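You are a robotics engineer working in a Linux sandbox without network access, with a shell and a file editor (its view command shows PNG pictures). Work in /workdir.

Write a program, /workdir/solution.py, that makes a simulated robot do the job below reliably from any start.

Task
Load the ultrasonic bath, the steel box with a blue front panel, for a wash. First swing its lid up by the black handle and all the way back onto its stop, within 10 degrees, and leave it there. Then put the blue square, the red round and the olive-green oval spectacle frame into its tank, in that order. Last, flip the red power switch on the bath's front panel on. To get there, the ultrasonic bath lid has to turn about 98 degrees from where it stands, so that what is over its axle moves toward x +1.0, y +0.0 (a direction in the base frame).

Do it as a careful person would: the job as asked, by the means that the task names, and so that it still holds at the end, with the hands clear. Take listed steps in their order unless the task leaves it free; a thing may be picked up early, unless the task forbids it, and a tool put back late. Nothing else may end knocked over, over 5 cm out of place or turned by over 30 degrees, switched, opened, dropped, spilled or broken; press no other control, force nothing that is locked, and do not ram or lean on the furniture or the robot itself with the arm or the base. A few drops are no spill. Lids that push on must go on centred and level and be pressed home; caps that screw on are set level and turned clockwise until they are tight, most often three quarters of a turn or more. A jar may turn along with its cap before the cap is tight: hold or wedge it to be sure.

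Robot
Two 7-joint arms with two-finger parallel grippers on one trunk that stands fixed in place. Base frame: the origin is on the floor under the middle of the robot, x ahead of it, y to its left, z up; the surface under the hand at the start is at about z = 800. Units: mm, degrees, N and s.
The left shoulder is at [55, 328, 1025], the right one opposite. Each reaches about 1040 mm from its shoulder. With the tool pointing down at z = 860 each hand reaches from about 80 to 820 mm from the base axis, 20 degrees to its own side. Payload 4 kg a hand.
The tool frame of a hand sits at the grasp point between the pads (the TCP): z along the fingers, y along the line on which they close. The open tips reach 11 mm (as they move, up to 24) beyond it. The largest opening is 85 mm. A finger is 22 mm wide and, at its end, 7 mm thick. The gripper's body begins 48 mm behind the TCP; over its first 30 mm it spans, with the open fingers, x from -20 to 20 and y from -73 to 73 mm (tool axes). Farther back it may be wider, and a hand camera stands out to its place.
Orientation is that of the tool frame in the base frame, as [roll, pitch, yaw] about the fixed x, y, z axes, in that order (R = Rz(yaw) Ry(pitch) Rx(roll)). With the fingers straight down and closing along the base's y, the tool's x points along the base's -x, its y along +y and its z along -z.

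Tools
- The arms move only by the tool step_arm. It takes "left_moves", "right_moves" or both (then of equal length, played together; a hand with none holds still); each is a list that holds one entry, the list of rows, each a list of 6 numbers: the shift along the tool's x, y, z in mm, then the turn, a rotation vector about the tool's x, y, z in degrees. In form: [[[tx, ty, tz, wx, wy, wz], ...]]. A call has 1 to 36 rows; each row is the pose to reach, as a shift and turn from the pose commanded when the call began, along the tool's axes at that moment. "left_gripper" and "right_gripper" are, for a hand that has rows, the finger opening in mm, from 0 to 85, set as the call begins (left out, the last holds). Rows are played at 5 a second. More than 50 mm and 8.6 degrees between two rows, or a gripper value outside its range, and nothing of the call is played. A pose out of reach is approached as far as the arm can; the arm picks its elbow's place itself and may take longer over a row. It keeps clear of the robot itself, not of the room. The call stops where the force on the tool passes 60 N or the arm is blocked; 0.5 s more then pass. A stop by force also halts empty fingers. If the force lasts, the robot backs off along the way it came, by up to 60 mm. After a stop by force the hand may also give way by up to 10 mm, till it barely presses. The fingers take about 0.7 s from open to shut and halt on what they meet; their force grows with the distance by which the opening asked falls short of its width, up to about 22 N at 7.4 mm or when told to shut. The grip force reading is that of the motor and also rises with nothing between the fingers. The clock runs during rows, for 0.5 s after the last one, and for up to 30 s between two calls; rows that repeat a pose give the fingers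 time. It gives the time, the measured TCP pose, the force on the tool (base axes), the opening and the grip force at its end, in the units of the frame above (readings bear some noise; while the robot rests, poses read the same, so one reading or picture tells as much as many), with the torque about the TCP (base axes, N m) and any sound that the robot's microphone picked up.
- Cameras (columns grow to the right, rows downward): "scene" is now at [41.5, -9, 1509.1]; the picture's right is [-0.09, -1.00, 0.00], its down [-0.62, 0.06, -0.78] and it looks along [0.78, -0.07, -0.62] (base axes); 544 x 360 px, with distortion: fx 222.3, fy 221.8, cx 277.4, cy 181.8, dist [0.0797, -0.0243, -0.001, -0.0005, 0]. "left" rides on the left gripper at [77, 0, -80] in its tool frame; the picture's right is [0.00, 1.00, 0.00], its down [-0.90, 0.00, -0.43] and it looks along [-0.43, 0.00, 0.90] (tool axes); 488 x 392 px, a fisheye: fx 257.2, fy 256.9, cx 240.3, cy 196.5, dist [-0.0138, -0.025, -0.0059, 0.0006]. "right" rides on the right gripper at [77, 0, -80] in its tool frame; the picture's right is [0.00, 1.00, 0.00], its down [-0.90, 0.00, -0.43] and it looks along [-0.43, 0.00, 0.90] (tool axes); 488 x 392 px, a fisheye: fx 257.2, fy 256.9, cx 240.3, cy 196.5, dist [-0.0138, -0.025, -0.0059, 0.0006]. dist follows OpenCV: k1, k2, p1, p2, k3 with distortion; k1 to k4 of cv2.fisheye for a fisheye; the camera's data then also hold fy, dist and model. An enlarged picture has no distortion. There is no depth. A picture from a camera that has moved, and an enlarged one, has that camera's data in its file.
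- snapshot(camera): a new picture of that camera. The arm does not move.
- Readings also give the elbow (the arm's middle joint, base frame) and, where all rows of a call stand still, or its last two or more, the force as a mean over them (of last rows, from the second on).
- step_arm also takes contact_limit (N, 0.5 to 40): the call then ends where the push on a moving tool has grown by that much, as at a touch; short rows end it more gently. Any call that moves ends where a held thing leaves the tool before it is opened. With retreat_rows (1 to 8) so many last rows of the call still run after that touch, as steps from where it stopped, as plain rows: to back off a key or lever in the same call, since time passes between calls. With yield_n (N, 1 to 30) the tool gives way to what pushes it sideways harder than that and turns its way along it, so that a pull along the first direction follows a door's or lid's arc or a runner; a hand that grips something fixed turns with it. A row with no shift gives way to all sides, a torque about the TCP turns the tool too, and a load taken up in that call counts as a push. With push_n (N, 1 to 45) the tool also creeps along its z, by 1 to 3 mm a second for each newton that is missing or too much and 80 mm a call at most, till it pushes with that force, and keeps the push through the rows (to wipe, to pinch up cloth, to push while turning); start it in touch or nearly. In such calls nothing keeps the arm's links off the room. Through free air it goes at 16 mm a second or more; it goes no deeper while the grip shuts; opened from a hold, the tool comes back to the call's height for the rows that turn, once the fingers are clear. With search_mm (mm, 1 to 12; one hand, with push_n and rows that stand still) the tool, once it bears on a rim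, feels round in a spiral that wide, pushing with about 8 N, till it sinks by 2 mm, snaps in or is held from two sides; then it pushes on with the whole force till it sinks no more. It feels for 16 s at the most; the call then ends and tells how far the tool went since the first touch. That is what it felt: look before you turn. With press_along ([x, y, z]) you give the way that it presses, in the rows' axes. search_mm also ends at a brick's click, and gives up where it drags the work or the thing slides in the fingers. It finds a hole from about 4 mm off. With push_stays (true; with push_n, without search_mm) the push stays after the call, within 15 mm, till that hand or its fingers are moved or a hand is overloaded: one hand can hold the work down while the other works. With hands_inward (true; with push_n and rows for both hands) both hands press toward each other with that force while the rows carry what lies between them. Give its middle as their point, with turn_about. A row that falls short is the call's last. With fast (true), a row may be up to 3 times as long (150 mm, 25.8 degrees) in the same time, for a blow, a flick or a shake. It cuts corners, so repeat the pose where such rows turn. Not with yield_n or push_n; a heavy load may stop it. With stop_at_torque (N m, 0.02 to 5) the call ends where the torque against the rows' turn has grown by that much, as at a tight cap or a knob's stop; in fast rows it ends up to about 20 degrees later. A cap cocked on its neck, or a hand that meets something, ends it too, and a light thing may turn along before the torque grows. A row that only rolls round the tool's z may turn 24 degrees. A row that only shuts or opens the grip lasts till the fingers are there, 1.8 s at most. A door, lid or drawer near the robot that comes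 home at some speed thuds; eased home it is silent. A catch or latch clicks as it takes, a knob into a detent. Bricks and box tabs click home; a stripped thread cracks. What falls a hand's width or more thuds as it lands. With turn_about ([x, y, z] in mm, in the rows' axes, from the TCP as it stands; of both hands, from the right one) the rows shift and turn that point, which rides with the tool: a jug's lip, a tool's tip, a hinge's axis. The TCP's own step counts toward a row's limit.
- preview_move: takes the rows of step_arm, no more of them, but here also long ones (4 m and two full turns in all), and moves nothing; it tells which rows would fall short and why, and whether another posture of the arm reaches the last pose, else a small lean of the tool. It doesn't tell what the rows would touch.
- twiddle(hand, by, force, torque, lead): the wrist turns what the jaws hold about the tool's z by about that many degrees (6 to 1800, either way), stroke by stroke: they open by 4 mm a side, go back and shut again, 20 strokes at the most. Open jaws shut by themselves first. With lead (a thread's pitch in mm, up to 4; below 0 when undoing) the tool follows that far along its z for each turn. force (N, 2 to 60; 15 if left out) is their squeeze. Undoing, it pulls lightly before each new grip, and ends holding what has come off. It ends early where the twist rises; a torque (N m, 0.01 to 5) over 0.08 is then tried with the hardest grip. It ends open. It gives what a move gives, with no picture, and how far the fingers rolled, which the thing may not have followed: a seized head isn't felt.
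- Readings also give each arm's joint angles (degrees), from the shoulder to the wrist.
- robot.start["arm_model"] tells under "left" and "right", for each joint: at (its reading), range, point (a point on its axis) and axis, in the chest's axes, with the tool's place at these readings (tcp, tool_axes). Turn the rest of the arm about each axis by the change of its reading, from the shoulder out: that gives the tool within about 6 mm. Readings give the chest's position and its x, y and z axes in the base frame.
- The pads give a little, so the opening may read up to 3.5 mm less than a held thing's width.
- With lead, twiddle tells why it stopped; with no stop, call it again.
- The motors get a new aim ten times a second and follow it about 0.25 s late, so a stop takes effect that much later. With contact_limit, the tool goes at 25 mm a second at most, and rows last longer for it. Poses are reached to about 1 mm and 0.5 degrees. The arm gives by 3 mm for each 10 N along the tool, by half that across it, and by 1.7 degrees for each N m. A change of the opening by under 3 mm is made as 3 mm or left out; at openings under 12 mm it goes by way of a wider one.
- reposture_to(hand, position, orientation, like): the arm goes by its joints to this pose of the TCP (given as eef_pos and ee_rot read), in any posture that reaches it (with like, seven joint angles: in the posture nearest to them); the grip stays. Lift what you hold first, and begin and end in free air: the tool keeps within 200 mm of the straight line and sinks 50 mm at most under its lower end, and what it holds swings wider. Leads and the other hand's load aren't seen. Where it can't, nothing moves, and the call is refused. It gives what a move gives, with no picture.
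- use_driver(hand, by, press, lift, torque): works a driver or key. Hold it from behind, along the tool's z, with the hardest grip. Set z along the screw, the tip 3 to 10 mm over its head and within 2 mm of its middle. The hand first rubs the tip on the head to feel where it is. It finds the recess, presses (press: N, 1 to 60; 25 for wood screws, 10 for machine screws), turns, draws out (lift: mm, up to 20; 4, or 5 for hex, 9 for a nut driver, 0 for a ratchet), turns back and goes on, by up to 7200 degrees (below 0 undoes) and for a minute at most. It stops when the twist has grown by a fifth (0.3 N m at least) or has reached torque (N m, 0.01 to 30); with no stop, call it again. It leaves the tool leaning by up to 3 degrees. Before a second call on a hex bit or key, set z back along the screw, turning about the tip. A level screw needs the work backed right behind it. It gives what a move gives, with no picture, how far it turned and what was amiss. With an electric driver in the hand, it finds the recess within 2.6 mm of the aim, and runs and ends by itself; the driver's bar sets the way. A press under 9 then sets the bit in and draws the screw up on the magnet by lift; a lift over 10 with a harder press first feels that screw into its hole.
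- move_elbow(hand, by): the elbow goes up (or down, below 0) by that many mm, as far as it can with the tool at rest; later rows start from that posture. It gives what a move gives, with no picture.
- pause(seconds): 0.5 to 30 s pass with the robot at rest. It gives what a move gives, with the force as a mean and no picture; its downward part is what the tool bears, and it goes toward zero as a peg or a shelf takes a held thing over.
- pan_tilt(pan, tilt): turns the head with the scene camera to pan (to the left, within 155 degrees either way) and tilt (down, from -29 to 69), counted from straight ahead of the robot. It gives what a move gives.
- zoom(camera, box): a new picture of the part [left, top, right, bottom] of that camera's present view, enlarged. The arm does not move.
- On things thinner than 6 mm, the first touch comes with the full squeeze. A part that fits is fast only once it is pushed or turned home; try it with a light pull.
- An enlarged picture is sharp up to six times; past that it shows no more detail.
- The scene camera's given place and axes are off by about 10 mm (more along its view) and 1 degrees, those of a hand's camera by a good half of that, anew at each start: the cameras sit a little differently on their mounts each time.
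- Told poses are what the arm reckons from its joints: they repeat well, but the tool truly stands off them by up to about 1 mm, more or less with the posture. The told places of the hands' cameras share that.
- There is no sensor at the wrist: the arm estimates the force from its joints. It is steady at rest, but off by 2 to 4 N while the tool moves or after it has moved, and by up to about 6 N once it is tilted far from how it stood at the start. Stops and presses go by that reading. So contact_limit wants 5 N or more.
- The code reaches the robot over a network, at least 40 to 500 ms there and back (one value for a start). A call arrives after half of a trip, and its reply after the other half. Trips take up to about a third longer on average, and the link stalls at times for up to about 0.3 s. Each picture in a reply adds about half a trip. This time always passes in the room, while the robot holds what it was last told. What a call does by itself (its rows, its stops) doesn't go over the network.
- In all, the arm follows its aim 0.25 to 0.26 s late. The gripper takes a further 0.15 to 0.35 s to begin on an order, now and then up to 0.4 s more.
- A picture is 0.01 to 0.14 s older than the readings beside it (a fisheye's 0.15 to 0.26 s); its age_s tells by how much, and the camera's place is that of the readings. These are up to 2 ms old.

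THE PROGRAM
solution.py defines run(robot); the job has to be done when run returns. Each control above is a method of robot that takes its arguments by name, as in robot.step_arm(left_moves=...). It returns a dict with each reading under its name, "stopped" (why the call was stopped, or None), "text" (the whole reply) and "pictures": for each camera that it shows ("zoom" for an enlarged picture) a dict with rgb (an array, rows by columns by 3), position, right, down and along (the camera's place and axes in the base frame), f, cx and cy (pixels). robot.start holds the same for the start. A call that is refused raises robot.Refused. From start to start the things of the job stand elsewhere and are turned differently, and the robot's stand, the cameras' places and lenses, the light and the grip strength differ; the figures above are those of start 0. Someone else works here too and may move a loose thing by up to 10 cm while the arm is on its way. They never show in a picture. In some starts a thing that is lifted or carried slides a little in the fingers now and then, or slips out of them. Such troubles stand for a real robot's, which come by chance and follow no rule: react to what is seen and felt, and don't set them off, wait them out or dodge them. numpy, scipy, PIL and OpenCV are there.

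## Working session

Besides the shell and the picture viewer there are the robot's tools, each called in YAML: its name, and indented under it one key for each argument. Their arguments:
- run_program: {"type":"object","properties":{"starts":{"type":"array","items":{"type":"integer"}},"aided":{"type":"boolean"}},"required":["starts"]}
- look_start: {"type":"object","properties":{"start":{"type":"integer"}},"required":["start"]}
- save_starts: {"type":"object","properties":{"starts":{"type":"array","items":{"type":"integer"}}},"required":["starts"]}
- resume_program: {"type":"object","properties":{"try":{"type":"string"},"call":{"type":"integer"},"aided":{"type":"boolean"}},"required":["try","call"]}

Start 0 reads:
t: 0.0
left_eef_pos: [373.7, 335.3, 1129.3]
left_ee_rot: [-180.0, 0.1, 180.0]
left_force: [0.0, 0.0, 0.0]
left_ft_torque: [0.0, 0.0, 0.0]
left_grip_width: 85.2
left_finger_force: 0.0
left_joint angles: [-109.5, -21.7, -76.5, 89.9, -21.2, 95.0, -148.0]
left_elbow: [103.9, 174.0, 1412.9]
right_eef_pos: [374.2, -335.3, 1129.6]
right_ee_rot: [-180.0, 0.2, 179.9]
right_force: [0.0, 0.0, 0.0]
right_ft_torque: [0.0, 0.0, 0.0]
right_grip_width: 85.2
right_finger_force: 0.0
right_joint angles: [-70.4, 25.2, -101.8, 89.8, 24.9, 95.0, 149.7]
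right_elbow: [106.0, -498.3, 1408.1]
chest position: [-0.2, -0.2, 1024.8]
chest axes: [[1.0, 0.0, 0.0], [0.0, 1.0, 0.0], [0.0, 0.0, 1.0]]
head pan, tilt: [-5.2, 38.4]
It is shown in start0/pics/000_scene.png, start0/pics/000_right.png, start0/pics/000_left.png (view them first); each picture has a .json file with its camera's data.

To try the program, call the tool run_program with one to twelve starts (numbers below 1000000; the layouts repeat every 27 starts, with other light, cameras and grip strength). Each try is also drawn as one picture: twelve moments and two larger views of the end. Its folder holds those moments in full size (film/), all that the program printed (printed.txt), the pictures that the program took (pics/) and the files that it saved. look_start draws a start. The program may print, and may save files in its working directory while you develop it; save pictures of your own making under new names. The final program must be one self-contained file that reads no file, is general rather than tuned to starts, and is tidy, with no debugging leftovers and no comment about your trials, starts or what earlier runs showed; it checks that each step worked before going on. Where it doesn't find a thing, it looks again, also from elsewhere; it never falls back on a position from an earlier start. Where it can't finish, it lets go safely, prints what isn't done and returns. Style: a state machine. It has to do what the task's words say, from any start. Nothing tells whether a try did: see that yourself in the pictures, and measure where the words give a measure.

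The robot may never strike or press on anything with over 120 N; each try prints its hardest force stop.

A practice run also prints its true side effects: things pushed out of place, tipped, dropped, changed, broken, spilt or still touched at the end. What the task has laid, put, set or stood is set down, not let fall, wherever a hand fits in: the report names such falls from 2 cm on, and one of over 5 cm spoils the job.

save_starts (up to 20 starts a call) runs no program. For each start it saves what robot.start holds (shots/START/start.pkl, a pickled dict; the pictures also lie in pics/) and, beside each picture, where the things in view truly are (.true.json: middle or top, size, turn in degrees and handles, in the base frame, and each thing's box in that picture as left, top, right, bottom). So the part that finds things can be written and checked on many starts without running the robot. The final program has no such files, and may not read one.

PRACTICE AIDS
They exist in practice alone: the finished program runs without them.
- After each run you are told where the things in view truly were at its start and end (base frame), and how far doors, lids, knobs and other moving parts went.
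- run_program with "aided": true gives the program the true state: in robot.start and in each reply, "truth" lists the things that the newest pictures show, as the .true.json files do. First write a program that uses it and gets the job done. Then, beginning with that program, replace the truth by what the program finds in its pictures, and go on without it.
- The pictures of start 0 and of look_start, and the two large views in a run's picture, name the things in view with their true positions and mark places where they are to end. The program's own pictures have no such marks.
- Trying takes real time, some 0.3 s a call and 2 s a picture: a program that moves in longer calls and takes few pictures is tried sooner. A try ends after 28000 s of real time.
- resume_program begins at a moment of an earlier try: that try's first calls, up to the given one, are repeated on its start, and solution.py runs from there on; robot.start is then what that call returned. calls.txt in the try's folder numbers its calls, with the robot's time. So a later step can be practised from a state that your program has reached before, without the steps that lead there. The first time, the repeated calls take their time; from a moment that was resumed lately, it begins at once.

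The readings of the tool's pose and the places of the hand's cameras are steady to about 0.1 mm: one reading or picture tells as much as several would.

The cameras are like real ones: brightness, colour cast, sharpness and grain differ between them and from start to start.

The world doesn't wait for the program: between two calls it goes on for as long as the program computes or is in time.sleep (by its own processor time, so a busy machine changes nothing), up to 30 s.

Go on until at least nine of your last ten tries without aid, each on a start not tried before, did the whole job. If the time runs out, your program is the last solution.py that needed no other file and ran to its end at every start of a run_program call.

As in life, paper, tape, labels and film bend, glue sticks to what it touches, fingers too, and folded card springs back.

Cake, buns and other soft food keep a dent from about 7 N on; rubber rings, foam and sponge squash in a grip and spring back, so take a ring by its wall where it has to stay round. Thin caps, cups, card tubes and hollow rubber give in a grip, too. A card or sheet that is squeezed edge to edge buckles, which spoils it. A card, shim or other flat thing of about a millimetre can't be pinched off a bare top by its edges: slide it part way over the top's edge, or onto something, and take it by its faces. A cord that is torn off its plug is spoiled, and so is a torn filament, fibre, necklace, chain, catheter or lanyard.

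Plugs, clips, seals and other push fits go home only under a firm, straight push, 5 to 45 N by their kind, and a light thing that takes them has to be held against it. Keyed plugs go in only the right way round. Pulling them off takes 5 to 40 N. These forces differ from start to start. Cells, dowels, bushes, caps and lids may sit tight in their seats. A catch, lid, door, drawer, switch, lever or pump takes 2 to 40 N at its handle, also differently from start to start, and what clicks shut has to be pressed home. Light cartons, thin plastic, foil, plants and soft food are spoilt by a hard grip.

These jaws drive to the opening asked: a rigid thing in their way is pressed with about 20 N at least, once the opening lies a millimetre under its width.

```bash
cd /workdir; ls -laR . | head -50; cat start0/pics/*.json; nproc; python3 -c "import cv2, scipy, numpy; print(cv2.__version__, scipy.__version__, numpy.__version__)"; python3 --version; pip list 2>/dev/null
```

```text
.:
total 16
drwxr-xr-x  4 agent agent 4096 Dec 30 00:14 .
drwxr-xr-x 22 root  root  4096 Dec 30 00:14 ..
drwxr-xr-x  2 agent agent 4096 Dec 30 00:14 pics
drwxr-xr-x  3 agent agent 4096 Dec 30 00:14 start0

./pics:
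total 8
drwxr-xr-x 2 agent agent 4096 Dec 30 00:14 .
drwxr-xr-x 4 agent agent 4096 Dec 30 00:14 ..

./start0:
total 12
drwxr-xr-x 3 agent agent 4096 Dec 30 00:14 .
drwxr-xr-x 4 agent agent 4096 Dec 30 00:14 ..
drwxr-xr-x 2 agent agent 4096 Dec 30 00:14 pics

./start0/pics:
total 844
drwxr-xr-x 2 agent agent   4096 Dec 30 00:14 .
drwxr-xr-x 3 agent agent   4096 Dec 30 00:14 ..
-rw-r--r-- 1 agent agent    268 Jan  1  1970 000_left.json
-rw-r--r-- 1 agent agent 295939 Jan  1  1970 000_left.png
-rw-r--r-- 1 agent agent    273 Jan  1  1970 000_right.json
-rw-r--r-- 1 agent agent 276220 Jan  1  1970 000_right.png
-rw-r--r-- 1 agent agent    273 Jan  1  1970 000_scene.json
-rw-r--r-- 1 agent agent 262915 Jan  1  1970 000_scene.png
{"position": [296.0, 335.4, 1208.0], "right": [0.0005, 1.0, 0.0013], "down": [0.9023, -0.001, 0.4311], "along": [0.4311, 0.001, -0.9022], "f": 257.2, "cx": 240.3, "cy": 196.5, "fy": 256.9, "dist": [-0.0138, -0.025, -0.0059, 0.0006], "model": "fisheye", "age_s": 0.226}{"position": [296.7, -335.6, 1209.4], "right": [0.0027, 1.0, -0.0001], "down": [0.9017, -0.0025, 0.4323], "along": [0.4323, -0.0012, -0.9017], "f": 257.2, "cx": 240.3, "cy": 196.5, "fy": 256.9, "dist": [-0.0138, -0.025, -0.0059, 0.0006], "model": "fisheye", "age_s": 0.205}{"position": [41.5, -9.0, 1509.1], "right": [-0.0915, -0.9958, 0.0], "down": [-0.6186, 0.0568, -0.7837], "along": [0.7804, -0.0717, -0.6212], "f": 222.3, "cx": 277.4, "cy": 181.8, "fy": 221.8, "dist": [0.0797, -0.0243, -0.001, -0.0005, 0], "model": "radial", "age_s": 0.02}2
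4.12.0 1.16.1 2.3.5
Python 3.13.15
```

View /workdir/start0/pics/000_scene.png

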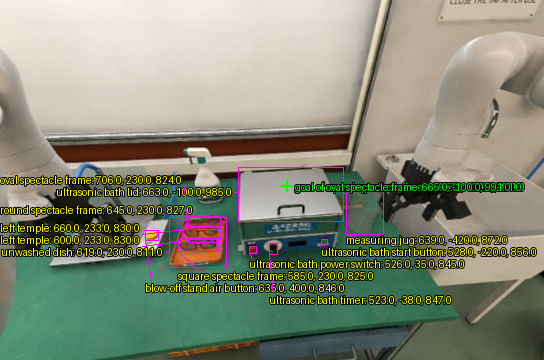

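View /workdir/start0/pics/000_right.png

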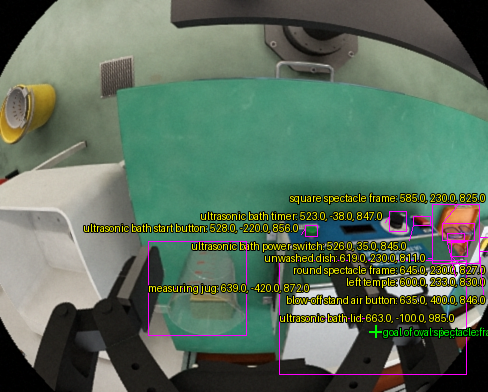

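View /workdir/start0/pics/000_left.png

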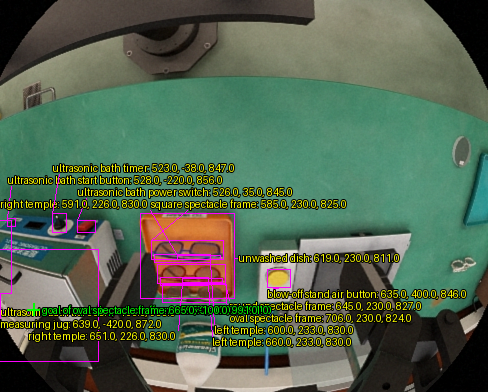

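save_starts:
  starts: [0,1,2,3,4,5,6,7,8,9,10,11,12,13]

```text
shots/0: start.pkl, pics/000_scene.true.json, pics/000_right.true.json, pics/000_left.true.json
shots/1: start.pkl, pics/000_scene.true.json, pics/000_right.true.json, pics/000_left.true.json
shots/2: start.pkl, pics/000_scene.true.json, pics/000_right.true.json, pics/000_left.true.json
shots/3: start.pkl, pics/000_scene.true.json, pics/000_right.true.json, pics/000_left.true.json
shots/4: start.pkl, pics/000_scene.true.json, pics/000_right.true.json, pics/000_left.true.json
shots/5: start.pkl, pics/000_scene.true.json, pics/000_right.true.json, pics/000_left.true.json
shots/6: start.pkl, pics/000_scene.true.json, pics/000_right.true.json, pics/000_left.true.json
shots/7: start.pkl, pics/000_scene.true.json, pics/000_right.true.json, pics/000_left.true.json
shots/8: start.pkl, pics/000_scene.true.json, pics/000_right.true.json, pics/000_left.true.json
shots/9: start.pkl, pics/000_scene.true.json, pics/000_right.true.json, pics/000_left.true.json
shots/10: start.pkl, pics/000_scene.true.json, pics/000_right.true.json, pics/000_left.true.json
shots/11: start.pkl, pics/000_scene.true.json, pics/000_right.true.json, pics/000_left.true.json
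shots/12: start.pkl, pics/000_scene.true.json, pics/000_right.true.json, pics/000_left.true.json
shots/13: start.pkl, pics/000_scene.true.json, pics/000_right.true.json, pics/000_left.true.json
```

```bash
cd /workdir; ls -R shots/0; cat shots/0/pics/000_scene.true.json; python3 -c "
import pickle
d=pickle.load(open('shots/0/start.pkl','rb'))
for k,v in d.items():
    if k=='pictures':
        for c,p in v.items():
            print(c,{a:(b if a!='rgb' else b.shape) for a,b in p.items()})
    else: print(k,repr(v))
"
```

```text
shots/0:
pics
start.pkl

shots/0/pics:
000_left.json
000_left.png
000_left.true.json
000_right.json
000_right.png
000_right.true.json
000_scene.json
000_scene.png
000_scene.true.json
{"time_s": 0.0, "things": [{"name": "ultrasonic bath lid", "centre": [663.0, -100.0, 985.0], "handles": [[549.0, -100.0, 1020.0]], "moves": "turns", "axis": [0.0, 1.0, 0.0], "pivot": [797.0, -100.0, 988.0], "now": -0.0, "shut_open": [0.0, 98.0], "box": [238, 167, 343, 221]}, {"name": "square spectacle frame", "centre": [585.0, 230.0, 825.0], "size": [137.0, 13.0, 43.0], "yaw": -90.0, "tilt": 0, "foot_top_z": [804.0, 847.0], "box": [178, 239, 218, 251]}, {"name": "round spectacle frame", "centre": [645.0, 230.0, 827.0], "size": [137.0, 13.0, 47.0], "yaw": -90.0, "tilt": 0, "foot_top_z": [804.0, 851.0], "box": [182, 227, 220, 238]}, {"name": "oval spectacle frame", "centre": [706.0, 230.0, 824.0], "size": [137.0, 13.0, 40.0], "yaw": -90.0, "tilt": 1, "foot_top_z": [804.0, 844.0], "box": [186, 216, 220, 226]}, {"name": "ultrasonic bath power switch", "centre": [526.0, 35.0, 845.0], "handles": [[520.0, 35.0, 857.0]], "moves": "turns", "axis": [0.0, 1.0, 0.0], "pivot": [529.0, 35.0, 846.0], "now": -0.0, "shut_open": [0.0, 20.0], "box": [249, 246, 256, 253]}, {"name": "ultrasonic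 bath start button", "centre": [528.0, -220.0, 856.0], "handles": [[523.0, -220.0, 856.0]], "moves": "slides", "axis": [1.0, 0.0, 0.0], "now": -0.0, "shut_open": [0.0, 4.0], "box": [321, 239, 327, 244]}, {"name": "measuring jug", "centre": [639.0, -420.0, 872.0], "size": [173.0, 120.0, 145.0], "yaw": -90.0, "tilt": 0, "foot_top_z": [800.0, 945.0], "handles": [[639.0, -500.0, 880.0]], "box": [346, 189, 383, 234]}, {"name": "right temple", "centre": [591.0, 226.0, 830.0], "handles": [[591.0, 226.0, 836.0]], "moves": "turns", "axis": [0.0, 0.0, 1.0], "pivot": [591.0, 296.0, 836.0], "now": 0.0, "shut_open": [0.0, 90.0]}, {"name": "left temple", "centre": [600.0, 233.0, 830.0], "handles": [[600.0, 233.0, 836.0]], "moves": "turns", "axis": [0.0, 0.0, -1.0], "pivot": [591.0, 164.0, 836.0], "now": 8.0, "shut_open": [8.0, 90.0], "box": [189, 239, 216, 242]}, {"name": "blow-off stand air button", "centre": [635.0, 400.0, 846.0], "handles": [[635.0, 400.0, 851.0]], "moves": "slides", "axis": [0.0, 0.0, -1.0], "now": -0.0, "shut_open": [0.0, 4.0], "box": [145, 230, 158, 240]}, {"name": "unwashed dish", "centre": [619.0, 230.0, 811.0], "size": [170.0, 200.0, 22.0], "yaw": -90.0, "tilt": 0, "foot_top_z": [800.0, 822.0], "box": [169, 217, 226, 267]}, {"name": "right temple", "centre": [651.0, 226.0, 830.0], "handles": [[651.0, 226.0, 836.0]], "moves": "turns", "axis": [0.0, 0.0, 1.0], "pivot": [651.0, 296.0, 836.0], "now": 0.0, "shut_open": [0.0, 90.0]}, {"name": "left temple", "centre": [660.0, 233.0, 830.0], "handles": [[660.0, 233.0, 836.0]], "moves": "turns", "axis": [0.0, 0.0, -1.0], "pivot": [651.0, 164.0, 836.0], "now": 8.0, "shut_open": [8.0, 90.0], "box": [193, 226, 218, 229]}, {"name": "ultrasonic bath timer", "centre": [523.0, -38.0, 847.0], "handles": [[514.0, -38.0, 847.0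]], "moves": "turns", "axis": [1.0, 0.0, 0.0], "pivot": [534.0, -38.0, 847.0], "now": 0.0, "shut_open": [0.0, 90.0], "box": [269, 243, 277, 254]}]}stopped None
text 't: 0.0\nleft_eef_pos: [373.7, 335.3, 1129.3]\nleft_ee_rot: [-180.0, 0.1, 180.0]\nleft_force: [0.0, 0.0, 0.0]\nleft_ft_torque: [0.0, 0.0, 0.0]\nleft_grip_width: 85.2\nleft_finger_force: 0.0\nleft_joint angles: [-109.5, -21.7, -76.5, 89.9, -21.2, 95.0, -148.0]\nleft_elbow: [103.9, 174.0, 1412.9]\nright_eef_pos: [374.2, -335.3, 1129.6]\nright_ee_rot: [-180.0, 0.2, 179.9]\nright_force: [0.0, 0.0, 0.0]\nright_ft_torque: [0.0, 0.0, 0.0]\nright_grip_width: 85.2\nright_finger_force: 0.0\nright_joint angles: [-70.4, 25.2, -101.8, 89.8, 24.9, 95.0, 149.7]\nright_elbow: [106.0, -498.3, 1408.1]\nchest position: [-0.2, -0.2, 1024.8]\nchest axes: [[1.0, 0.0, 0.0], [0.0, 1.0, 0.0], [0.0, 0.0, 1.0]]\nhead pan, tilt: [-5.2, 38.4]'
t 0.0
left_eef_pos [373.7, 335.3, 1129.3]
left_ee_rot [-180.0, 0.1, 180.0]
left_force [0.0, 0.0, 0.0]
left_ft_torque [0.0, 0.0, 0.0]
left_grip_width 85.2
left_finger_force 0.0
left_joint angles [-109.5, -21.7, -76.5, 89.9, -21.2, 95.0, -148.0]
left_elbow [103.9, 174.0, 1412.9]
right_eef_pos [374.2, -335.3, 1129.6]
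right_ee_rot [-180.0, 0.2, 179.9]
right_force [0.0, 0.0, 0.0]
right_ft_torque [0.0, 0.0, 0.0]
right_grip_width 85.2
right_finger_force 0.0
right_joint angles [-70.4, 25.2, -101.8, 89.8, 24.9, 95.0, 149.7]
right_elbow [106.0, -498.3, 1408.1]
chest position [-0.2, -0.2, 1024.8]
chest axes [[1.0, 0.0, 0.0], [0.0, 1.0, 0.0], [0.0, 0.0, 1.0]]
head pan, tilt [-5.2, 38.4]
scene {'position': array([  41.5,   -9. , 1509.1]), 'right': array([-0.0915, -0.9958,  0.    ]), 'down': array([-0.6186,  0.0568, -0.7837]), 'along': array([ 0.7804, -0.0717, -0.6212]), 'f': 222.3, 'cx': 277.4, 'cy': 181.8, 'fy': 221.8, 'dist': array([ 0.0797, -0.0243, -0.001 , -0.0005,  0.    ]), 'model': 'radial', 'age_s': 0.02, 'rgb': (360, 544, 3)}
right {'position': array([ 296.7, -335.6, 1209.4]), 'right': array([ 2.7e-03,  1.0e+00, -1.0e-04]), 'down': array([ 0.9017, -0.0025,  0.4323]), 'along': array([ 0.4323, -0.0012, -0.9017]), 'f': 257.2, 'cx': 240.3, 'cy': 196.5, 'fy': 256.9, 'dist': array([-0.0138, -0.025 , -0.0059,  0.0006]), 'model': 'fisheye', 'age_s': 0.205, 'rgb': (392, 488, 3)}
left {'position': array([ 296. ,  335.4, 1208. ]), 'right': array([5.0e-04, 1.0e+00, 1.3e-03]), 'down': array([ 0.9023, -0.001 ,  0.4311]), 'along': array([ 0.4311,  0.001 , -0.9022]), 'f': 257.2, 'cx': 240.3, 'cy': 196.5, 'fy': 256.9, 'dist': array([-0.0138, -0.025 , -0.0059,  0.0006]), 'model': 'fisheye', 'age_s': 0.226, 'rgb': (392, 488, 3)}
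arm_model {'left': {'at': [-109.5, -21.71, -76.54, 89.89, -21.19, 94.96, -148.01], 'range': [[-175.0, 175.0], [-126.0, 126.0], [-175.0, 175.0], [2.0, 145.0], [-175.0, 175.0], [-117.0, 117.0], [-175.0, 175.0]], 'point': [[60.0, 330.0, -128.4], [54.9, 328.2, 0.0], [74.9, 252.7, 195.5], [104.2, 174.4, 388.6], [283.6, 279.5, 404.6], [373.2, 335.2, 414.0], [373.5, 335.2, 246.5]], 'axis': [[0.0, 0.0, -1.0], [-0.9427, -0.3338, 0.0], [0.1235, -0.3488, 0.929], [-0.521, 0.774, 0.3598], [0.8448, 0.5278, 0.0879], [-0.5299, 0.8481, -0.0003], [0.0015, 0.0005, -1.0]], 'slides': [False, False, False, False, False, False, False], 'tcp': [373.7, 335.3, 104.5], 'tool_axes': [[-1.0, 0.0, -0.0015], [0.0, 1.0, 0.0005], [0.0015, 0.0005, -1.0]]}, 'right': {'at': [-70.38, 25.23, -101.77, 89.81, 24.89, 95.04, 149.66], 'range': [[-175.0, 175.0], [-126.0, 126.0], [-175.0, 175.0], [2.0, 145.0], [-175.0, 175.0], [-117.0, 117.0], [-175.0, 175.0]], 'point': [[60.0, -330.0, -128.4], [54.9, -331.8, 0.0], [79.0, -418.4, 190.3], [106.0, -498.0, 383.3], [282.3, -388.6, 404.7], [373.4, -335.4, 414.2], [373.8, -335.3, 246.8]], 'axis': [[0.0, 0.0, 1.0], [0.9419, 0.3358, 0.0], [-0.1431, 0.4014, -0.9046], [-0.4896, 0.7657, 0.4172], [-0.8606, -0.5013, -0.09], [-0.5032, 0.8642, -0.0021], [-0.0029, 0.0008, 1.0]], 'slides': [False, False, False, False, False, False, False], 'tcp': [374.2, -335.5, 104.7], 'tool_axes': [[-1.0, 0.0023, -0.0029], [0.0023, 1.0, -0.0008], [0.0029, -0.0008, -1.0]]}}
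```

save_starts:
  starts: [14,15,16,17,18,19,20,21,22,23,24,25,26]

```text
shots/14: start.pkl, pics/000_scene.true.json, pics/000_right.true.json, pics/000_left.true.json
shots/15: start.pkl, pics/000_scene.true.json, pics/000_right.true.json, pics/000_left.true.json
shots/16: start.pkl, pics/000_scene.true.json, pics/000_right.true.json, pics/000_left.true.json
shots/17: start.pkl, pics/000_scene.true.json, pics/000_right.true.json, pics/000_left.true.json
shots/18: start.pkl, pics/000_scene.true.json, pics/000_right.true.json, pics/000_left.true.json
shots/19: start.pkl, pics/000_scene.true.json, pics/000_right.true.json, pics/000_left.true.json
shots/20: start.pkl, pics/000_scene.true.json, pics/000_right.true.json, pics/000_left.true.json
shots/21: start.pkl, pics/000_scene.true.json, pics/000_right.true.json, pics/000_left.true.json
shots/22: start.pkl, pics/000_scene.true.json, pics/000_right.true.json, pics/000_left.true.json
shots/23: start.pkl, pics/000_scene.true.json, pics/000_right.true.json, pics/000_left.true.json
shots/24: start.pkl, pics/000_scene.true.json, pics/000_right.true.json, pics/000_left.true.json
shots/25: start.pkl, pics/000_scene.true.json, pics/000_right.true.json, pics/000_left.true.json
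shots/26: start.pkl, pics/000_scene.true.json, pics/000_right.true.json, pics/000_left.true.json
```

```bash
cd /workdir; cat > summ.py <<'E'
import json,glob,pickle,sys
for s in range(int(sys.argv[1]),int(sys.argv[2])):
    th={}
    for c in ['scene','left','right']:
        for t in json.load(open(f'shots/{s}/pics/000_{c}.true.json'))['things']:
            th[t['name']]=t
    d=pickle.load(open(f'shots/{s}/start.pkl','rb'))
    print('==',s,d['left_eef_pos'],d['right_eef_pos'],d['head pan, tilt'],d['chest position'], d['pictures']['scene']['f'],d['pictures']['left']['f'])
    for n,t in th.items():
        if 'temple' in n: continue
        print('   ',n,{k:v for k,v in t.items() if k not in('name','box','moves','now')})
E
python3 summ.py 0 8
```

```text
== 0 [373.7, 335.3, 1129.3] [374.2, -335.3, 1129.6] [-5.2, 38.4] [-0.2, -0.2, 1024.8] 222.3 257.2
    ultrasonic bath lid {'centre': [663.0, -100.0, 985.0], 'handles': [[549.0, -100.0, 1020.0]], 'axis': [0.0, 1.0, 0.0], 'pivot': [797.0, -100.0, 988.0], 'shut_open': [0.0, 98.0]}
    square spectacle frame {'centre': [585.0, 230.0, 825.0], 'size': [137.0, 13.0, 43.0], 'yaw': -90.0, 'tilt': 0, 'foot_top_z': [804.0, 847.0]}
    round spectacle frame {'centre': [645.0, 230.0, 827.0], 'size': [137.0, 13.0, 47.0], 'yaw': -90.0, 'tilt': 0, 'foot_top_z': [804.0, 851.0]}
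    oval spectacle frame {'centre': [706.0, 230.0, 824.0], 'size': [137.0, 13.0, 40.0], 'yaw': -90.0, 'tilt': 1, 'foot_top_z': [804.0, 844.0]}
    ultrasonic bath power switch {'centre': [526.0, 35.0, 845.0], 'handles': [[520.0, 35.0, 857.0]], 'axis': [0.0, 1.0, 0.0], 'pivot': [529.0, 35.0, 846.0], 'shut_open': [0.0, 20.0]}
    ultrasonic bath start button {'centre': [528.0, -220.0, 856.0], 'handles': [[523.0, -220.0, 856.0]], 'axis': [1.0, 0.0, 0.0], 'shut_open': [0.0, 4.0]}
    measuring jug {'centre': [639.0, -420.0, 872.0], 'size': [173.0, 120.0, 145.0], 'yaw': -90.0, 'tilt': 0, 'foot_top_z': [800.0, 945.0], 'handles': [[639.0, -500.0, 880.0]]}
    blow-off stand air button {'centre': [635.0, 400.0, 846.0], 'handles': [[635.0, 400.0, 851.0]], 'axis': [0.0, 0.0, -1.0], 'shut_open': [0.0, 4.0]}
    unwashed dish {'centre': [619.0, 230.0, 811.0], 'size': [170.0, 200.0, 22.0], 'yaw': -90.0, 'tilt': 0, 'foot_top_z': [800.0, 822.0]}
    ultrasonic bath timer {'centre': [523.0, -38.0, 847.0], 'handles': [[514.0, -38.0, 847.0]], 'axis': [1.0, 0.0, 0.0], 'pivot': [534.0, -38.0, 847.0], 'shut_open': [0.0, 90.0]}
== 1 [373.8, 335.4, 1129.7] [374.1, -335.8, 1129.4] [1.1, 44.5] [0.1, 0.2, 1024.9] 200.4 257.2
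    ultrasonic bath lid {'centre': [663.0, -150.0, 985.0], 'handles': [[549.0, -150.0, 1020.0]], 'axis': [0.0, 1.0, 0.0], 'pivot': [797.0, -150.0, 988.0], 'shut_open': [0.0, 98.0]}
    square spectacle frame {'centre': [431.0, 219.0, 825.0], 'size': [137.0, 13.0, 43.0], 'yaw': -90.0, 'tilt': 0, 'foot_top_z': [804.0, 847.0]}
    round spectacle frame {'centre': [491.0, 219.0, 827.0], 'size': [137.0, 13.0, 47.0], 'yaw': -90.0, 'tilt': 0, 'foot_top_z': [804.0, 851.0]}
    oval spectacle frame {'centre': [552.0, 219.0, 824.0], 'size': [137.0, 13.0, 40.0], 'yaw': -90.0, 'tilt': 1, 'foot_top_z': [804.0, 844.0]}
    ultrasonic bath power switch {'centre': [526.0, -15.0, 845.0], 'handles': [[520.0, -15.0, 857.0]], 'axis': [0.0, 1.0, 0.0], 'pivot': [529.0, -15.0, 846.0], 'shut_open': [0.0, 20.0]}
    measuring jug {'centre': [485.0, -431.0, 872.0], 'size': [173.0, 120.0, 145.0], 'yaw': -90.0, 'tilt': 0, 'foot_top_z': [800.0, 945.0], 'handles': [[485.0, -511.0, 880.0]]}
    ultrasonic bath start button {'centre': [528.0, -270.0, 856.0], 'handles': [[523.0, -270.0, 856.0]], 'axis': [1.0, 0.0, 0.0], 'shut_open': [0.0, 4.0]}
    unwashed dish {'centre': [465.0, 219.0, 811.0], 'size': [170.0, 200.0, 22.0], 'yaw': -90.0, 'tilt': 0, 'foot_top_z': [800.0, 822.0]}
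    blow-off stand air button {'centre': [635.0, 350.0, 846.0], 'handles': [[635.0, 350.0, 851.0]], 'axis': [0.0, 0.0, -1.0], 'shut_open': [0.0, 4.0]}
    ultrasonic bath timer {'centre': [523.0, -88.0, 847.0], 'handles': [[514.0, -88.0, 847.0]], 'axis': [1.0, 0.0, 0.0], 'pivot': [534.0, -88.0, 847.0], 'shut_open': [0.0, 90.0]}
== 2 [373.5, 335.3, 1129.4] [373.8, -335.3, 1129.0] [6.3, 41.9] [-0.2, -0.0, 1024.8] 217.1 257.2
    ultrasonic bath lid {'centre': [663.0, -200.0, 985.0], 'handles': [[549.0, -200.0, 1020.0]], 'axis': [0.0, 1.0, 0.0], 'pivot': [797.0, -200.0, 988.0], 'shut_open': [0.0, 98.0]}
    square spectacle frame {'centre': [431.0, 209.0, 825.0], 'size': [137.0, 13.0, 43.0], 'yaw': -90.0, 'tilt': 0, 'foot_top_z': [804.0, 847.0]}
    round spectacle frame {'centre': [491.0, 209.0, 827.0], 'size': [137.0, 13.0, 47.0], 'yaw': -90.0, 'tilt': 0, 'foot_top_z': [804.0, 851.0]}
    oval spectacle frame {'centre': [551.0, 209.0, 824.0], 'size': [137.0, 13.0, 40.0], 'yaw': -90.0, 'tilt': 1, 'foot_top_z': [804.0, 844.0]}
    ultrasonic bath power switch {'centre': [526.0, -65.0, 845.0], 'handles': [[520.0, -65.0, 857.0]], 'axis': [0.0, 1.0, 0.0], 'pivot': [529.0, -65.0, 846.0], 'shut_open': [0.0, 20.0]}
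    measuring jug {'centre': [485.0, -441.0, 872.0], 'size': [173.0, 120.0, 145.0], 'yaw': -90.0, 'tilt': 0, 'foot_top_z': [800.0, 945.0], 'handles': [[485.0, -521.0, 880.0]]}
    ultrasonic bath start button {'centre': [528.0, -320.0, 856.0], 'handles': [[523.0, -320.0, 856.0]], 'axis': [1.0, 0.0, 0.0], 'shut_open': [0.0, 4.0]}
    unwashed dish {'centre': [465.0, 209.0, 811.0], 'size': [170.0, 200.0, 22.0], 'yaw': -90.0, 'tilt': 0, 'foot_top_z': [800.0, 822.0]}
    ultrasonic bath timer {'centre': [523.0, -138.0, 847.0], 'handles': [[514.0, -138.0, 847.0]], 'axis': [1.0, 0.0, 0.0], 'pivot': [534.0, -138.0, 847.0], 'shut_open': [0.0, 90.0]}
    blow-off stand air button {'centre': [635.0, 300.0, 846.0], 'handles': [[635.0, 300.0, 851.0]], 'axis': [0.0, 0.0, -1.0], 'shut_open': [0.0, 4.0]}
== 3 [373.0, 335.0, 1129.5] [373.2, -335.2, 1129.0] [8.1, 41.3] [-0.0, -0.1, 1024.8] 255.1 257.2
    ultrasonic bath lid {'centre': [663.0, -50.0, 985.0], 'handles': [[549.0, -50.0, 1020.0]], 'axis': [0.0, 1.0, 0.0], 'pivot': [797.0, -50.0, 988.0], 'shut_open': [0.0, 98.0]}
    square spectacle frame {'centre': [334.0, 280.0, 825.0], 'size': [137.0, 13.0, 43.0], 'yaw': -90.0, 'tilt': 0, 'foot_top_z': [804.0, 847.0]}
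    round spectacle frame {'centre': [394.0, 280.0, 827.0], 'size': [137.0, 13.0, 47.0], 'yaw': -90.0, 'tilt': 0, 'foot_top_z': [804.0, 851.0]}
    oval spectacle frame {'centre': [455.0, 280.0, 824.0], 'size': [137.0, 13.0, 40.0], 'yaw': -90.0, 'tilt': 1, 'foot_top_z': [804.0, 844.0]}
    ultrasonic bath power switch {'centre': [526.0, 85.0, 845.0], 'handles': [[520.0, 85.0, 857.0]], 'axis': [0.0, 1.0, 0.0], 'pivot': [529.0, 85.0, 846.0], 'shut_open': [0.0, 20.0]}
    measuring jug {'centre': [388.0, -370.0, 872.0], 'size': [173.0, 120.0, 145.0], 'yaw': -90.0, 'tilt': 0, 'foot_top_z': [800.0, 945.0], 'handles': [[388.0, -450.0, 880.0]]}
    unwashed dish {'centre': [368.0, 280.0, 811.0], 'size': [170.0, 200.0, 22.0], 'yaw': -90.0, 'tilt': 0, 'foot_top_z': [800.0, 822.0]}
    ultrasonic bath start button {'centre': [528.0, -170.0, 856.0], 'handles': [[523.0, -170.0, 856.0]], 'axis': [1.0, 0.0, 0.0], 'shut_open': [0.0, 4.0]}
    blow-off stand air button {'centre': [635.0, 450.0, 846.0], 'handles': [[635.0, 450.0, 851.0]], 'axis': [0.0, 0.0, -1.0], 'shut_open': [0.0, 4.0]}
== 4 [373.2, 335.6, 1129.2] [373.3, -335.5, 1129.1] [-17.6, 41.8] [-0.1, -0.1, 1024.7] 210.4 257.2
    ultrasonic bath lid {'centre': [663.0, -250.0, 985.0], 'handles': [[549.0, -250.0, 1020.0]], 'axis': [0.0, 1.0, 0.0], 'pivot': [797.0, -250.0, 988.0], 'shut_open': [0.0, 98.0]}
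    square spectacle frame {'centre': [476.0, 80.0, 825.0], 'size': [137.0, 13.0, 43.0], 'yaw': -90.0, 'tilt': 0, 'foot_top_z': [804.0, 847.0]}
    round spectacle frame {'centre': [536.0, 80.0, 827.0], 'size': [137.0, 13.0, 47.0], 'yaw': -90.0, 'tilt': 0, 'foot_top_z': [804.0, 851.0]}
    oval spectacle frame {'centre': [597.0, 80.0, 824.0], 'size': [137.0, 13.0, 40.0], 'yaw': -90.0, 'tilt': 1, 'foot_top_z': [804.0, 844.0]}
    ultrasonic bath power switch {'centre': [526.0, -115.0, 845.0], 'handles': [[520.0, -115.0, 857.0]], 'axis': [0.0, 1.0, 0.0], 'pivot': [529.0, -115.0, 846.0], 'shut_open': [0.0, 20.0]}
    ultrasonic bath start button {'centre': [528.0, -370.0, 856.0], 'handles': [[523.0, -370.0, 856.0]], 'axis': [1.0, 0.0, 0.0], 'shut_open': [0.0, 4.0]}
    ultrasonic bath timer {'centre': [523.0, -188.0, 847.0], 'handles': [[514.0, -188.0, 847.0]], 'axis': [1.0, 0.0, 0.0], 'pivot': [534.0, -188.0, 847.0], 'shut_open': [0.0, 90.0]}
    measuring jug {'centre': [530.0, -570.0, 872.0], 'size': [173.0, 120.0, 145.0], 'yaw': -90.0, 'tilt': 0, 'foot_top_z': [800.0, 945.0], 'handles': [[530.0, -650.0, 880.0]]}
    blow-off stand air button {'centre': [635.0, 250.0, 846.0], 'handles': [[635.0, 250.0, 851.0]], 'axis': [0.0, 0.0, -1.0], 'shut_open': [0.0, 4.0]}
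    unwashed dish {'centre': [510.0, 80.0, 811.0], 'size': [170.0, 200.0, 22.0], 'yaw': -90.0, 'tilt': 0, 'foot_top_z': [800.0, 822.0]}
== 5 [373.3, 335.4, 1129.2] [373.5, -335.0, 1129.4] [-8.9, 44.5] [-0.3, 0.0, 1024.8] 255.8 257.2
    ultrasonic bath lid {'centre': [613.0, -200.0, 985.0], 'handles': [[499.0, -200.0, 1020.0]], 'axis': [0.0, 1.0, 0.0], 'pivot': [747.0, -200.0, 988.0], 'shut_open': [0.0, 98.0]}
    square spectacle frame {'centre': [381.0, 229.0, 825.0], 'size': [137.0, 13.0, 43.0], 'yaw': -90.0, 'tilt': 0, 'foot_top_z': [804.0, 847.0]}
    round spectacle frame {'centre': [441.0, 229.0, 827.0], 'size': [137.0, 13.0, 47.0], 'yaw': -90.0, 'tilt': 0, 'foot_top_z': [804.0, 851.0]}
    oval spectacle frame {'centre': [501.0, 229.0, 824.0], 'size': [137.0, 13.0, 40.0], 'yaw': -90.0, 'tilt': 1, 'foot_top_z': [804.0, 844.0]}
    ultrasonic bath power switch {'centre': [476.0, -65.0, 845.0], 'handles': [[470.0, -65.0, 857.0]], 'axis': [0.0, 1.0, 0.0], 'pivot': [479.0, -65.0, 846.0], 'shut_open': [0.0, 20.0]}
    measuring jug {'centre': [435.0, -422.0, 872.0], 'size': [173.0, 120.0, 145.0], 'yaw': -90.0, 'tilt': 0, 'foot_top_z': [800.0, 945.0], 'handles': [[435.0, -502.0, 880.0]]}
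    ultrasonic bath start button {'centre': [478.0, -320.0, 856.0], 'handles': [[473.0, -320.0, 856.0]], 'axis': [1.0, 0.0, 0.0], 'shut_open': [0.0, 4.0]}
    unwashed dish {'centre': [415.0, 229.0, 811.0], 'size': [170.0, 200.0, 22.0], 'yaw': -90.0, 'tilt': 0, 'foot_top_z': [800.0, 822.0]}
    blow-off stand air button {'centre': [585.0, 300.0, 846.0], 'handles': [[585.0, 300.0, 851.0]], 'axis': [0.0, 0.0, -1.0], 'shut_open': [0.0, 4.0]}
    ultrasonic bath timer {'centre': [473.0, -138.0, 847.0], 'handles': [[464.0, -138.0, 847.0]], 'axis': [1.0, 0.0, 0.0], 'pivot': [484.0, -138.0, 847.0], 'shut_open': [0.0, 90.0]}
== 6 [373.7, 335.9, 1129.5] [373.8, -335.4, 1129.3] [11.1, 39.8] [-0.0, 0.0, 1024.9] 238.1 257.2
    ultrasonic bath lid {'centre': [613.0, -100.0, 985.0], 'handles': [[499.0, -100.0, 1020.0]], 'axis': [0.0, 1.0, 0.0], 'pivot': [747.0, -100.0, 988.0], 'shut_open': [0.0, 98.0]}
    square spectacle frame {'centre': [339.0, 230.0, 825.0], 'size': [137.0, 13.0, 43.0], 'yaw': -90.0, 'tilt': 0, 'foot_top_z': [804.0, 847.0]}
    round spectacle frame {'centre': [399.0, 230.0, 827.0], 'size': [137.0, 13.0, 47.0], 'yaw': -90.0, 'tilt': 0, 'foot_top_z': [804.0, 851.0]}
    oval spectacle frame {'centre': [460.0, 230.0, 824.0], 'size': [137.0, 13.0, 40.0], 'yaw': -90.0, 'tilt': 1, 'foot_top_z': [804.0, 844.0]}
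    ultrasonic bath power switch {'centre': [476.0, 35.0, 845.0], 'handles': [[470.0, 35.0, 857.0]], 'axis': [0.0, 1.0, 0.0], 'pivot': [479.0, 35.0, 846.0], 'shut_open': [0.0, 20.0]}
    measuring jug {'centre': [393.0, -420.0, 872.0], 'size': [173.0, 120.0, 145.0], 'yaw': -90.0, 'tilt': 0, 'foot_top_z': [800.0, 945.0], 'handles': [[393.0, -500.0, 880.0]]}
    ultrasonic bath start button {'centre': [478.0, -220.0, 856.0], 'handles': [[473.0, -220.0, 856.0]], 'axis': [1.0, 0.0, 0.0], 'shut_open': [0.0, 4.0]}
    unwashed dish {'centre': [373.0, 230.0, 811.0], 'size': [170.0, 200.0, 22.0], 'yaw': -90.0, 'tilt': 0, 'foot_top_z': [800.0, 822.0]}
    blow-off stand air button {'centre': [585.0, 400.0, 846.0], 'handles': [[585.0, 400.0, 851.0]], 'axis': [0.0, 0.0, -1.0], 'shut_open': [0.0, 4.0]}
    ultrasonic bath timer {'centre': [473.0, -38.0, 847.0], 'handles': [[464.0, -38.0, 847.0]], 'axis': [1.0, 0.0, 0.0], 'pivot': [484.0, -38.0, 847.0], 'shut_open': [0.0, 90.0]}
== 7 [373.7, 335.4, 1129.5] [373.5, -335.5, 1129.2] [2.7, 39.6] [-0.1, 0.1, 1024.9] 244.6 257.2
    ultrasonic bath lid {'centre': [663.0, -100.0, 985.0], 'handles': [[549.0, -100.0, 1020.0]], 'axis': [0.0, 1.0, 0.0], 'pivot': [797.0, -100.0, 988.0], 'shut_open': [0.0, 98.0]}
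    square spectacle frame {'centre': [431.0, 336.0, 825.0], 'size': [137.0, 13.0, 43.0], 'yaw': -90.0, 'tilt': 0, 'foot_top_z': [804.0, 847.0]}
    round spectacle frame {'centre': [491.0, 336.0, 827.0], 'size': [137.0, 13.0, 47.0], 'yaw': -90.0, 'tilt': 0, 'foot_top_z': [804.0, 851.0]}
    oval spectacle frame {'centre': [551.0, 336.0, 824.0], 'size': [137.0, 13.0, 40.0], 'yaw': -90.0, 'tilt': 1, 'foot_top_z': [804.0, 844.0]}
    ultrasonic bath power switch {'centre': [526.0, 35.0, 845.0], 'handles': [[520.0, 35.0, 857.0]], 'axis': [0.0, 1.0, 0.0], 'pivot': [529.0, 35.0, 846.0], 'shut_open': [0.0, 20.0]}
    measuring jug {'centre': [485.0, -314.0, 873.0], 'size': [173.0, 120.0, 145.0], 'yaw': -90.0, 'tilt': 0, 'foot_top_z': [799.0, 946.0], 'handles': [[485.0, -394.0, 880.0]]}
    ultrasonic bath start button {'centre': [528.0, -220.0, 856.0], 'handles': [[523.0, -220.0, 856.0]], 'axis': [1.0, 0.0, 0.0], 'shut_open': [0.0, 4.0]}
    unwashed dish {'centre': [465.0, 336.0, 811.0], 'size': [170.0, 200.0, 22.0], 'yaw': -90.0, 'tilt': 0, 'foot_top_z': [800.0, 822.0]}
    blow-off stand air button {'centre': [635.0, 400.0, 846.0], 'handles': [[635.0, 400.0, 851.0]], 'axis': [0.0, 0.0, -1.0], 'shut_open': [0.0, 4.0]}
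    ultrasonic bath timer {'centre': [523.0, -38.0, 847.0], 'handles': [[514.0, -38.0, 847.0]], 'axis': [1.0, 0.0, 0.0], 'pivot': [534.0, -38.0, 847.0], 'shut_open': [0.0, 90.0]}
```

```bash
cd /workdir; cat > summ.py <<'E'
import json,glob,pickle,sys
for s in range(int(sys.argv[1]),int(sys.argv[2])):
    th={}
    for c in ['scene','left','right']:
        for t in json.load(open(f'shots/{s}/pics/000_{c}.true.json'))['things']:
            th[t['name']]=t
    d=pickle.load(open(f'shots/{s}/start.pkl','rb'))
    g=lambda n,k='centre': [int(x) for x in th[n][k]] if n in th else None
    print(s,'lid',g('ultrasonic bath lid'),th['ultrasonic bath lid']['axis'],'sq',g('square spectacle frame'),th['square spectacle frame']['yaw'],'rd',g('round spectacle frame'),'ov',g('oval spectacle frame'),'jug',g('measuring jug'),'air',g('blow-off stand air button'),[n for n in th if not any(w in n for w in ['bath','frame','temple','jug','dish','air'])], d['left_eef_pos'], d['pictures']['scene']['f'])
E
python3 summ.py 0 27
python3 - <<'E'
from PIL import Image
W=Image.new('RGB',(544*3,360*3))
for k in range(3):
  for i in range(9):
    W.paste(Image.open(f'/workdir/shots/{k*9+i}/pics/000_scene.png'),((i%3)*544,(i//3)*360))
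  W.save(f'/tmp/m{k}.png')
E
```

```text
0 lid [663, -100, 985] [0.0, 1.0, 0.0] sq [585, 230, 825] -90.0 rd [645, 230, 827] ov [706, 230, 824] jug [639, -420, 872] air [635, 400, 846] [] [373.7, 335.3, 1129.3] 222.3
1 lid [663, -150, 985] [0.0, 1.0, 0.0] sq [431, 219, 825] -90.0 rd [491, 219, 827] ov [552, 219, 824] jug [485, -431, 872] air [635, 350, 846] [] [373.8, 335.4, 1129.7] 200.4
2 lid [663, -200, 985] [0.0, 1.0, 0.0] sq [431, 209, 825] -90.0 rd [491, 209, 827] ov [551, 209, 824] jug [485, -441, 872] air [635, 300, 846] [] [373.5, 335.3, 1129.4] 217.1
3 lid [663, -50, 985] [0.0, 1.0, 0.0] sq [334, 280, 825] -90.0 rd [394, 280, 827] ov [455, 280, 824] jug [388, -370, 872] air [635, 450, 846] [] [373.0, 335.0, 1129.5] 255.1
4 lid [663, -250, 985] [0.0, 1.0, 0.0] sq [476, 80, 825] -90.0 rd [536, 80, 827] ov [597, 80, 824] jug [530, -570, 872] air [635, 250, 846] [] [373.2, 335.6, 1129.2] 210.4
5 lid [613, -200, 985] [0.0, 1.0, 0.0] sq [381, 229, 825] -90.0 rd [441, 229, 827] ov [501, 229, 824] jug [435, -422, 872] air [585, 300, 846] [] [373.3, 335.4, 1129.2] 255.8
6 lid [613, -100, 985] [0.0, 1.0, 0.0] sq [339, 230, 825] -90.0 rd [399, 230, 827] ov [460, 230, 824] jug [393, -420, 872] air [585, 400, 846] [] [373.7, 335.9, 1129.5] 238.1
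7 lid [663, -100, 985] [0.0, 1.0, 0.0] sq [431, 336, 825] -90.0 rd [491, 336, 827] ov [551, 336, 824] jug [485, -314, 873] air [635, 400, 846] [] [373.7, 335.4, 1129.5] 244.6
8 lid [613, -150, 985] [0.0, 1.0, 0.0] sq [546, 180, 825] -90.0 rd [606, 180, 827] ov [667, 180, 824] jug [600, -470, 872] air [585, 350, 846] [] [373.5, 335.5, 1129.4] 264.3
9 lid [663, -150, 985] [0.0, 1.0, 0.0] sq [546, 180, 825] -90.0 rd [606, 180, 827] ov [667, 180, 824] jug [600, -470, 872] air [635, 350, 846] [] [373.6, 335.4, 1129.5] 217.5
10 lid [613, -50, 985] [0.0, 1.0, 0.0] sq [545, 280, 825] -90.0 rd [605, 280, 827] ov [666, 280, 824] jug [599, -370, 872] air [585, 450, 846] [] [373.3, 335.4, 1128.8] 237.6
11 lid [663, -100, 985] [0.0, 1.0, 0.0] sq [476, 230, 825] -90.0 rd [536, 230, 827] ov [597, 230, 824] jug [530, -420, 872] air [635, 400, 846] [] [373.5, 335.0, 1128.7] 207.3
12 lid [613, -200, 985] [0.0, 1.0, 0.0] sq [307, 130, 825] -90.0 rd [367, 130, 827] ov [428, 130, 824] jug [361, -520, 872] air [585, 300, 846] [] [373.3, 335.7, 1129.1] 267.7
13 lid [613, -100, 985] [0.0, 1.0, 0.0] sq [337, 230, 825] -90.0 rd [397, 230, 827] ov [458, 230, 824] jug [391, -420, 872] air [585, 400, 846] [] [373.2, 334.7, 1128.8] 209.7
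14 lid [613, -150, 985] [0.0, 1.0, 0.0] sq [381, 281, 825] -90.0 rd [441, 281, 827] ov [501, 281, 824] jug [435, -370, 872] air [585, 350, 846] [] [373.5, 335.4, 1129.3] 200.1
15 lid [663, -200, 985] [0.0, 1.0, 0.0] sq [506, 130, 825] -90.0 rd [566, 130, 827] ov [627, 130, 824] jug [560, -520, 872] air [635, 300, 846] [] [373.8, 335.6, 1129.4] 265.3
16 lid [663, -100, 985] [0.0, 1.0, 0.0] sq [587, 230, 825] -90.0 rd [647, 230, 827] ov [708, 230, 824] jug [641, -420, 872] air [635, 400, 846] [] [373.1, 336.0, 1129.3] 258.3
17 lid [613, -100, 985] [0.0, 1.0, 0.0] sq [381, 188, 825] -90.0 rd [441, 188, 827] ov [502, 188, 824] jug [435, -463, 872] air [585, 400, 846] [] [373.4, 335.0, 1129.1] 256.3
18 lid [663, -150, 985] [0.0, 1.0, 0.0] sq [354, 180, 825] -90.0 rd [414, 180, 827] ov [475, 180, 824] jug [408, -470, 872] air [635, 350, 846] [] [373.3, 335.8, 1129.7] 211.1
19 lid [613, -150, 985] [0.0, 1.0, 0.0] sq [527, 180, 825] -90.0 rd [587, 180, 827] ov [648, 180, 824] jug [581, -470, 872] air [585, 350, 846] [] [373.9, 335.4, 1129.5] 235.9
20 lid [663, -200, 985] [0.0, 1.0, 0.0] sq [358, 130, 825] -90.0 rd [418, 130, 827] ov [479, 130, 824] jug [412, -520, 872] air [635, 300, 846] [] [373.5, 335.5, 1129.3] 229.0
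21 lid [663, -200, 985] [0.0, 1.0, 0.0] sq [507, 130, 825] -90.0 rd [567, 130, 827] ov [628, 130, 824] jug [561, -520, 872] air [635, 300, 846] [] [373.2, 335.3, 1129.2] 245.3
22 lid [613, -200, 985] [0.0, 1.0, 0.0] sq [381, 207, 825] -90.0 rd [441, 207, 827] ov [502, 207, 824] jug [435, -443, 872] air [585, 300, 846] [] [373.6, 335.8, 1129.5] 206.2
23 lid [663, -250, 985] [0.0, 1.0, 0.0] sq [431, 135, 825] -90.0 rd [491, 135, 827] ov [552, 135, 824] jug [485, -516, 872] air [635, 250, 846] [] [373.6, 335.4, 1129.4] 256.5
24 lid [663, -150, 985] [0.0, 1.0, 0.0] sq [395, 180, 825] -90.0 rd [455, 180, 827] ov [516, 180, 824] jug [449, -470, 872] air [635, 350, 846] [] [373.0, 335.4, 1129.1] 216.3
25 lid [613, -100, 985] [0.0, 1.0, 0.0] sq [453, 230, 825] -90.0 rd [513, 230, 827] ov [574, 230, 824] jug [507, -420, 872] air [585, 400, 846] [] [373.6, 335.3, 1129.4] 206.2
26 lid [613, -200, 985] [0.0, 1.0, 0.0] sq [469, 130, 825] -90.0 rd [529, 130, 827] ov [590, 130, 824] jug [523, -520, 872] air [585, 300, 846] [] [373.9, 335.3, 1129.4] 229.0
```

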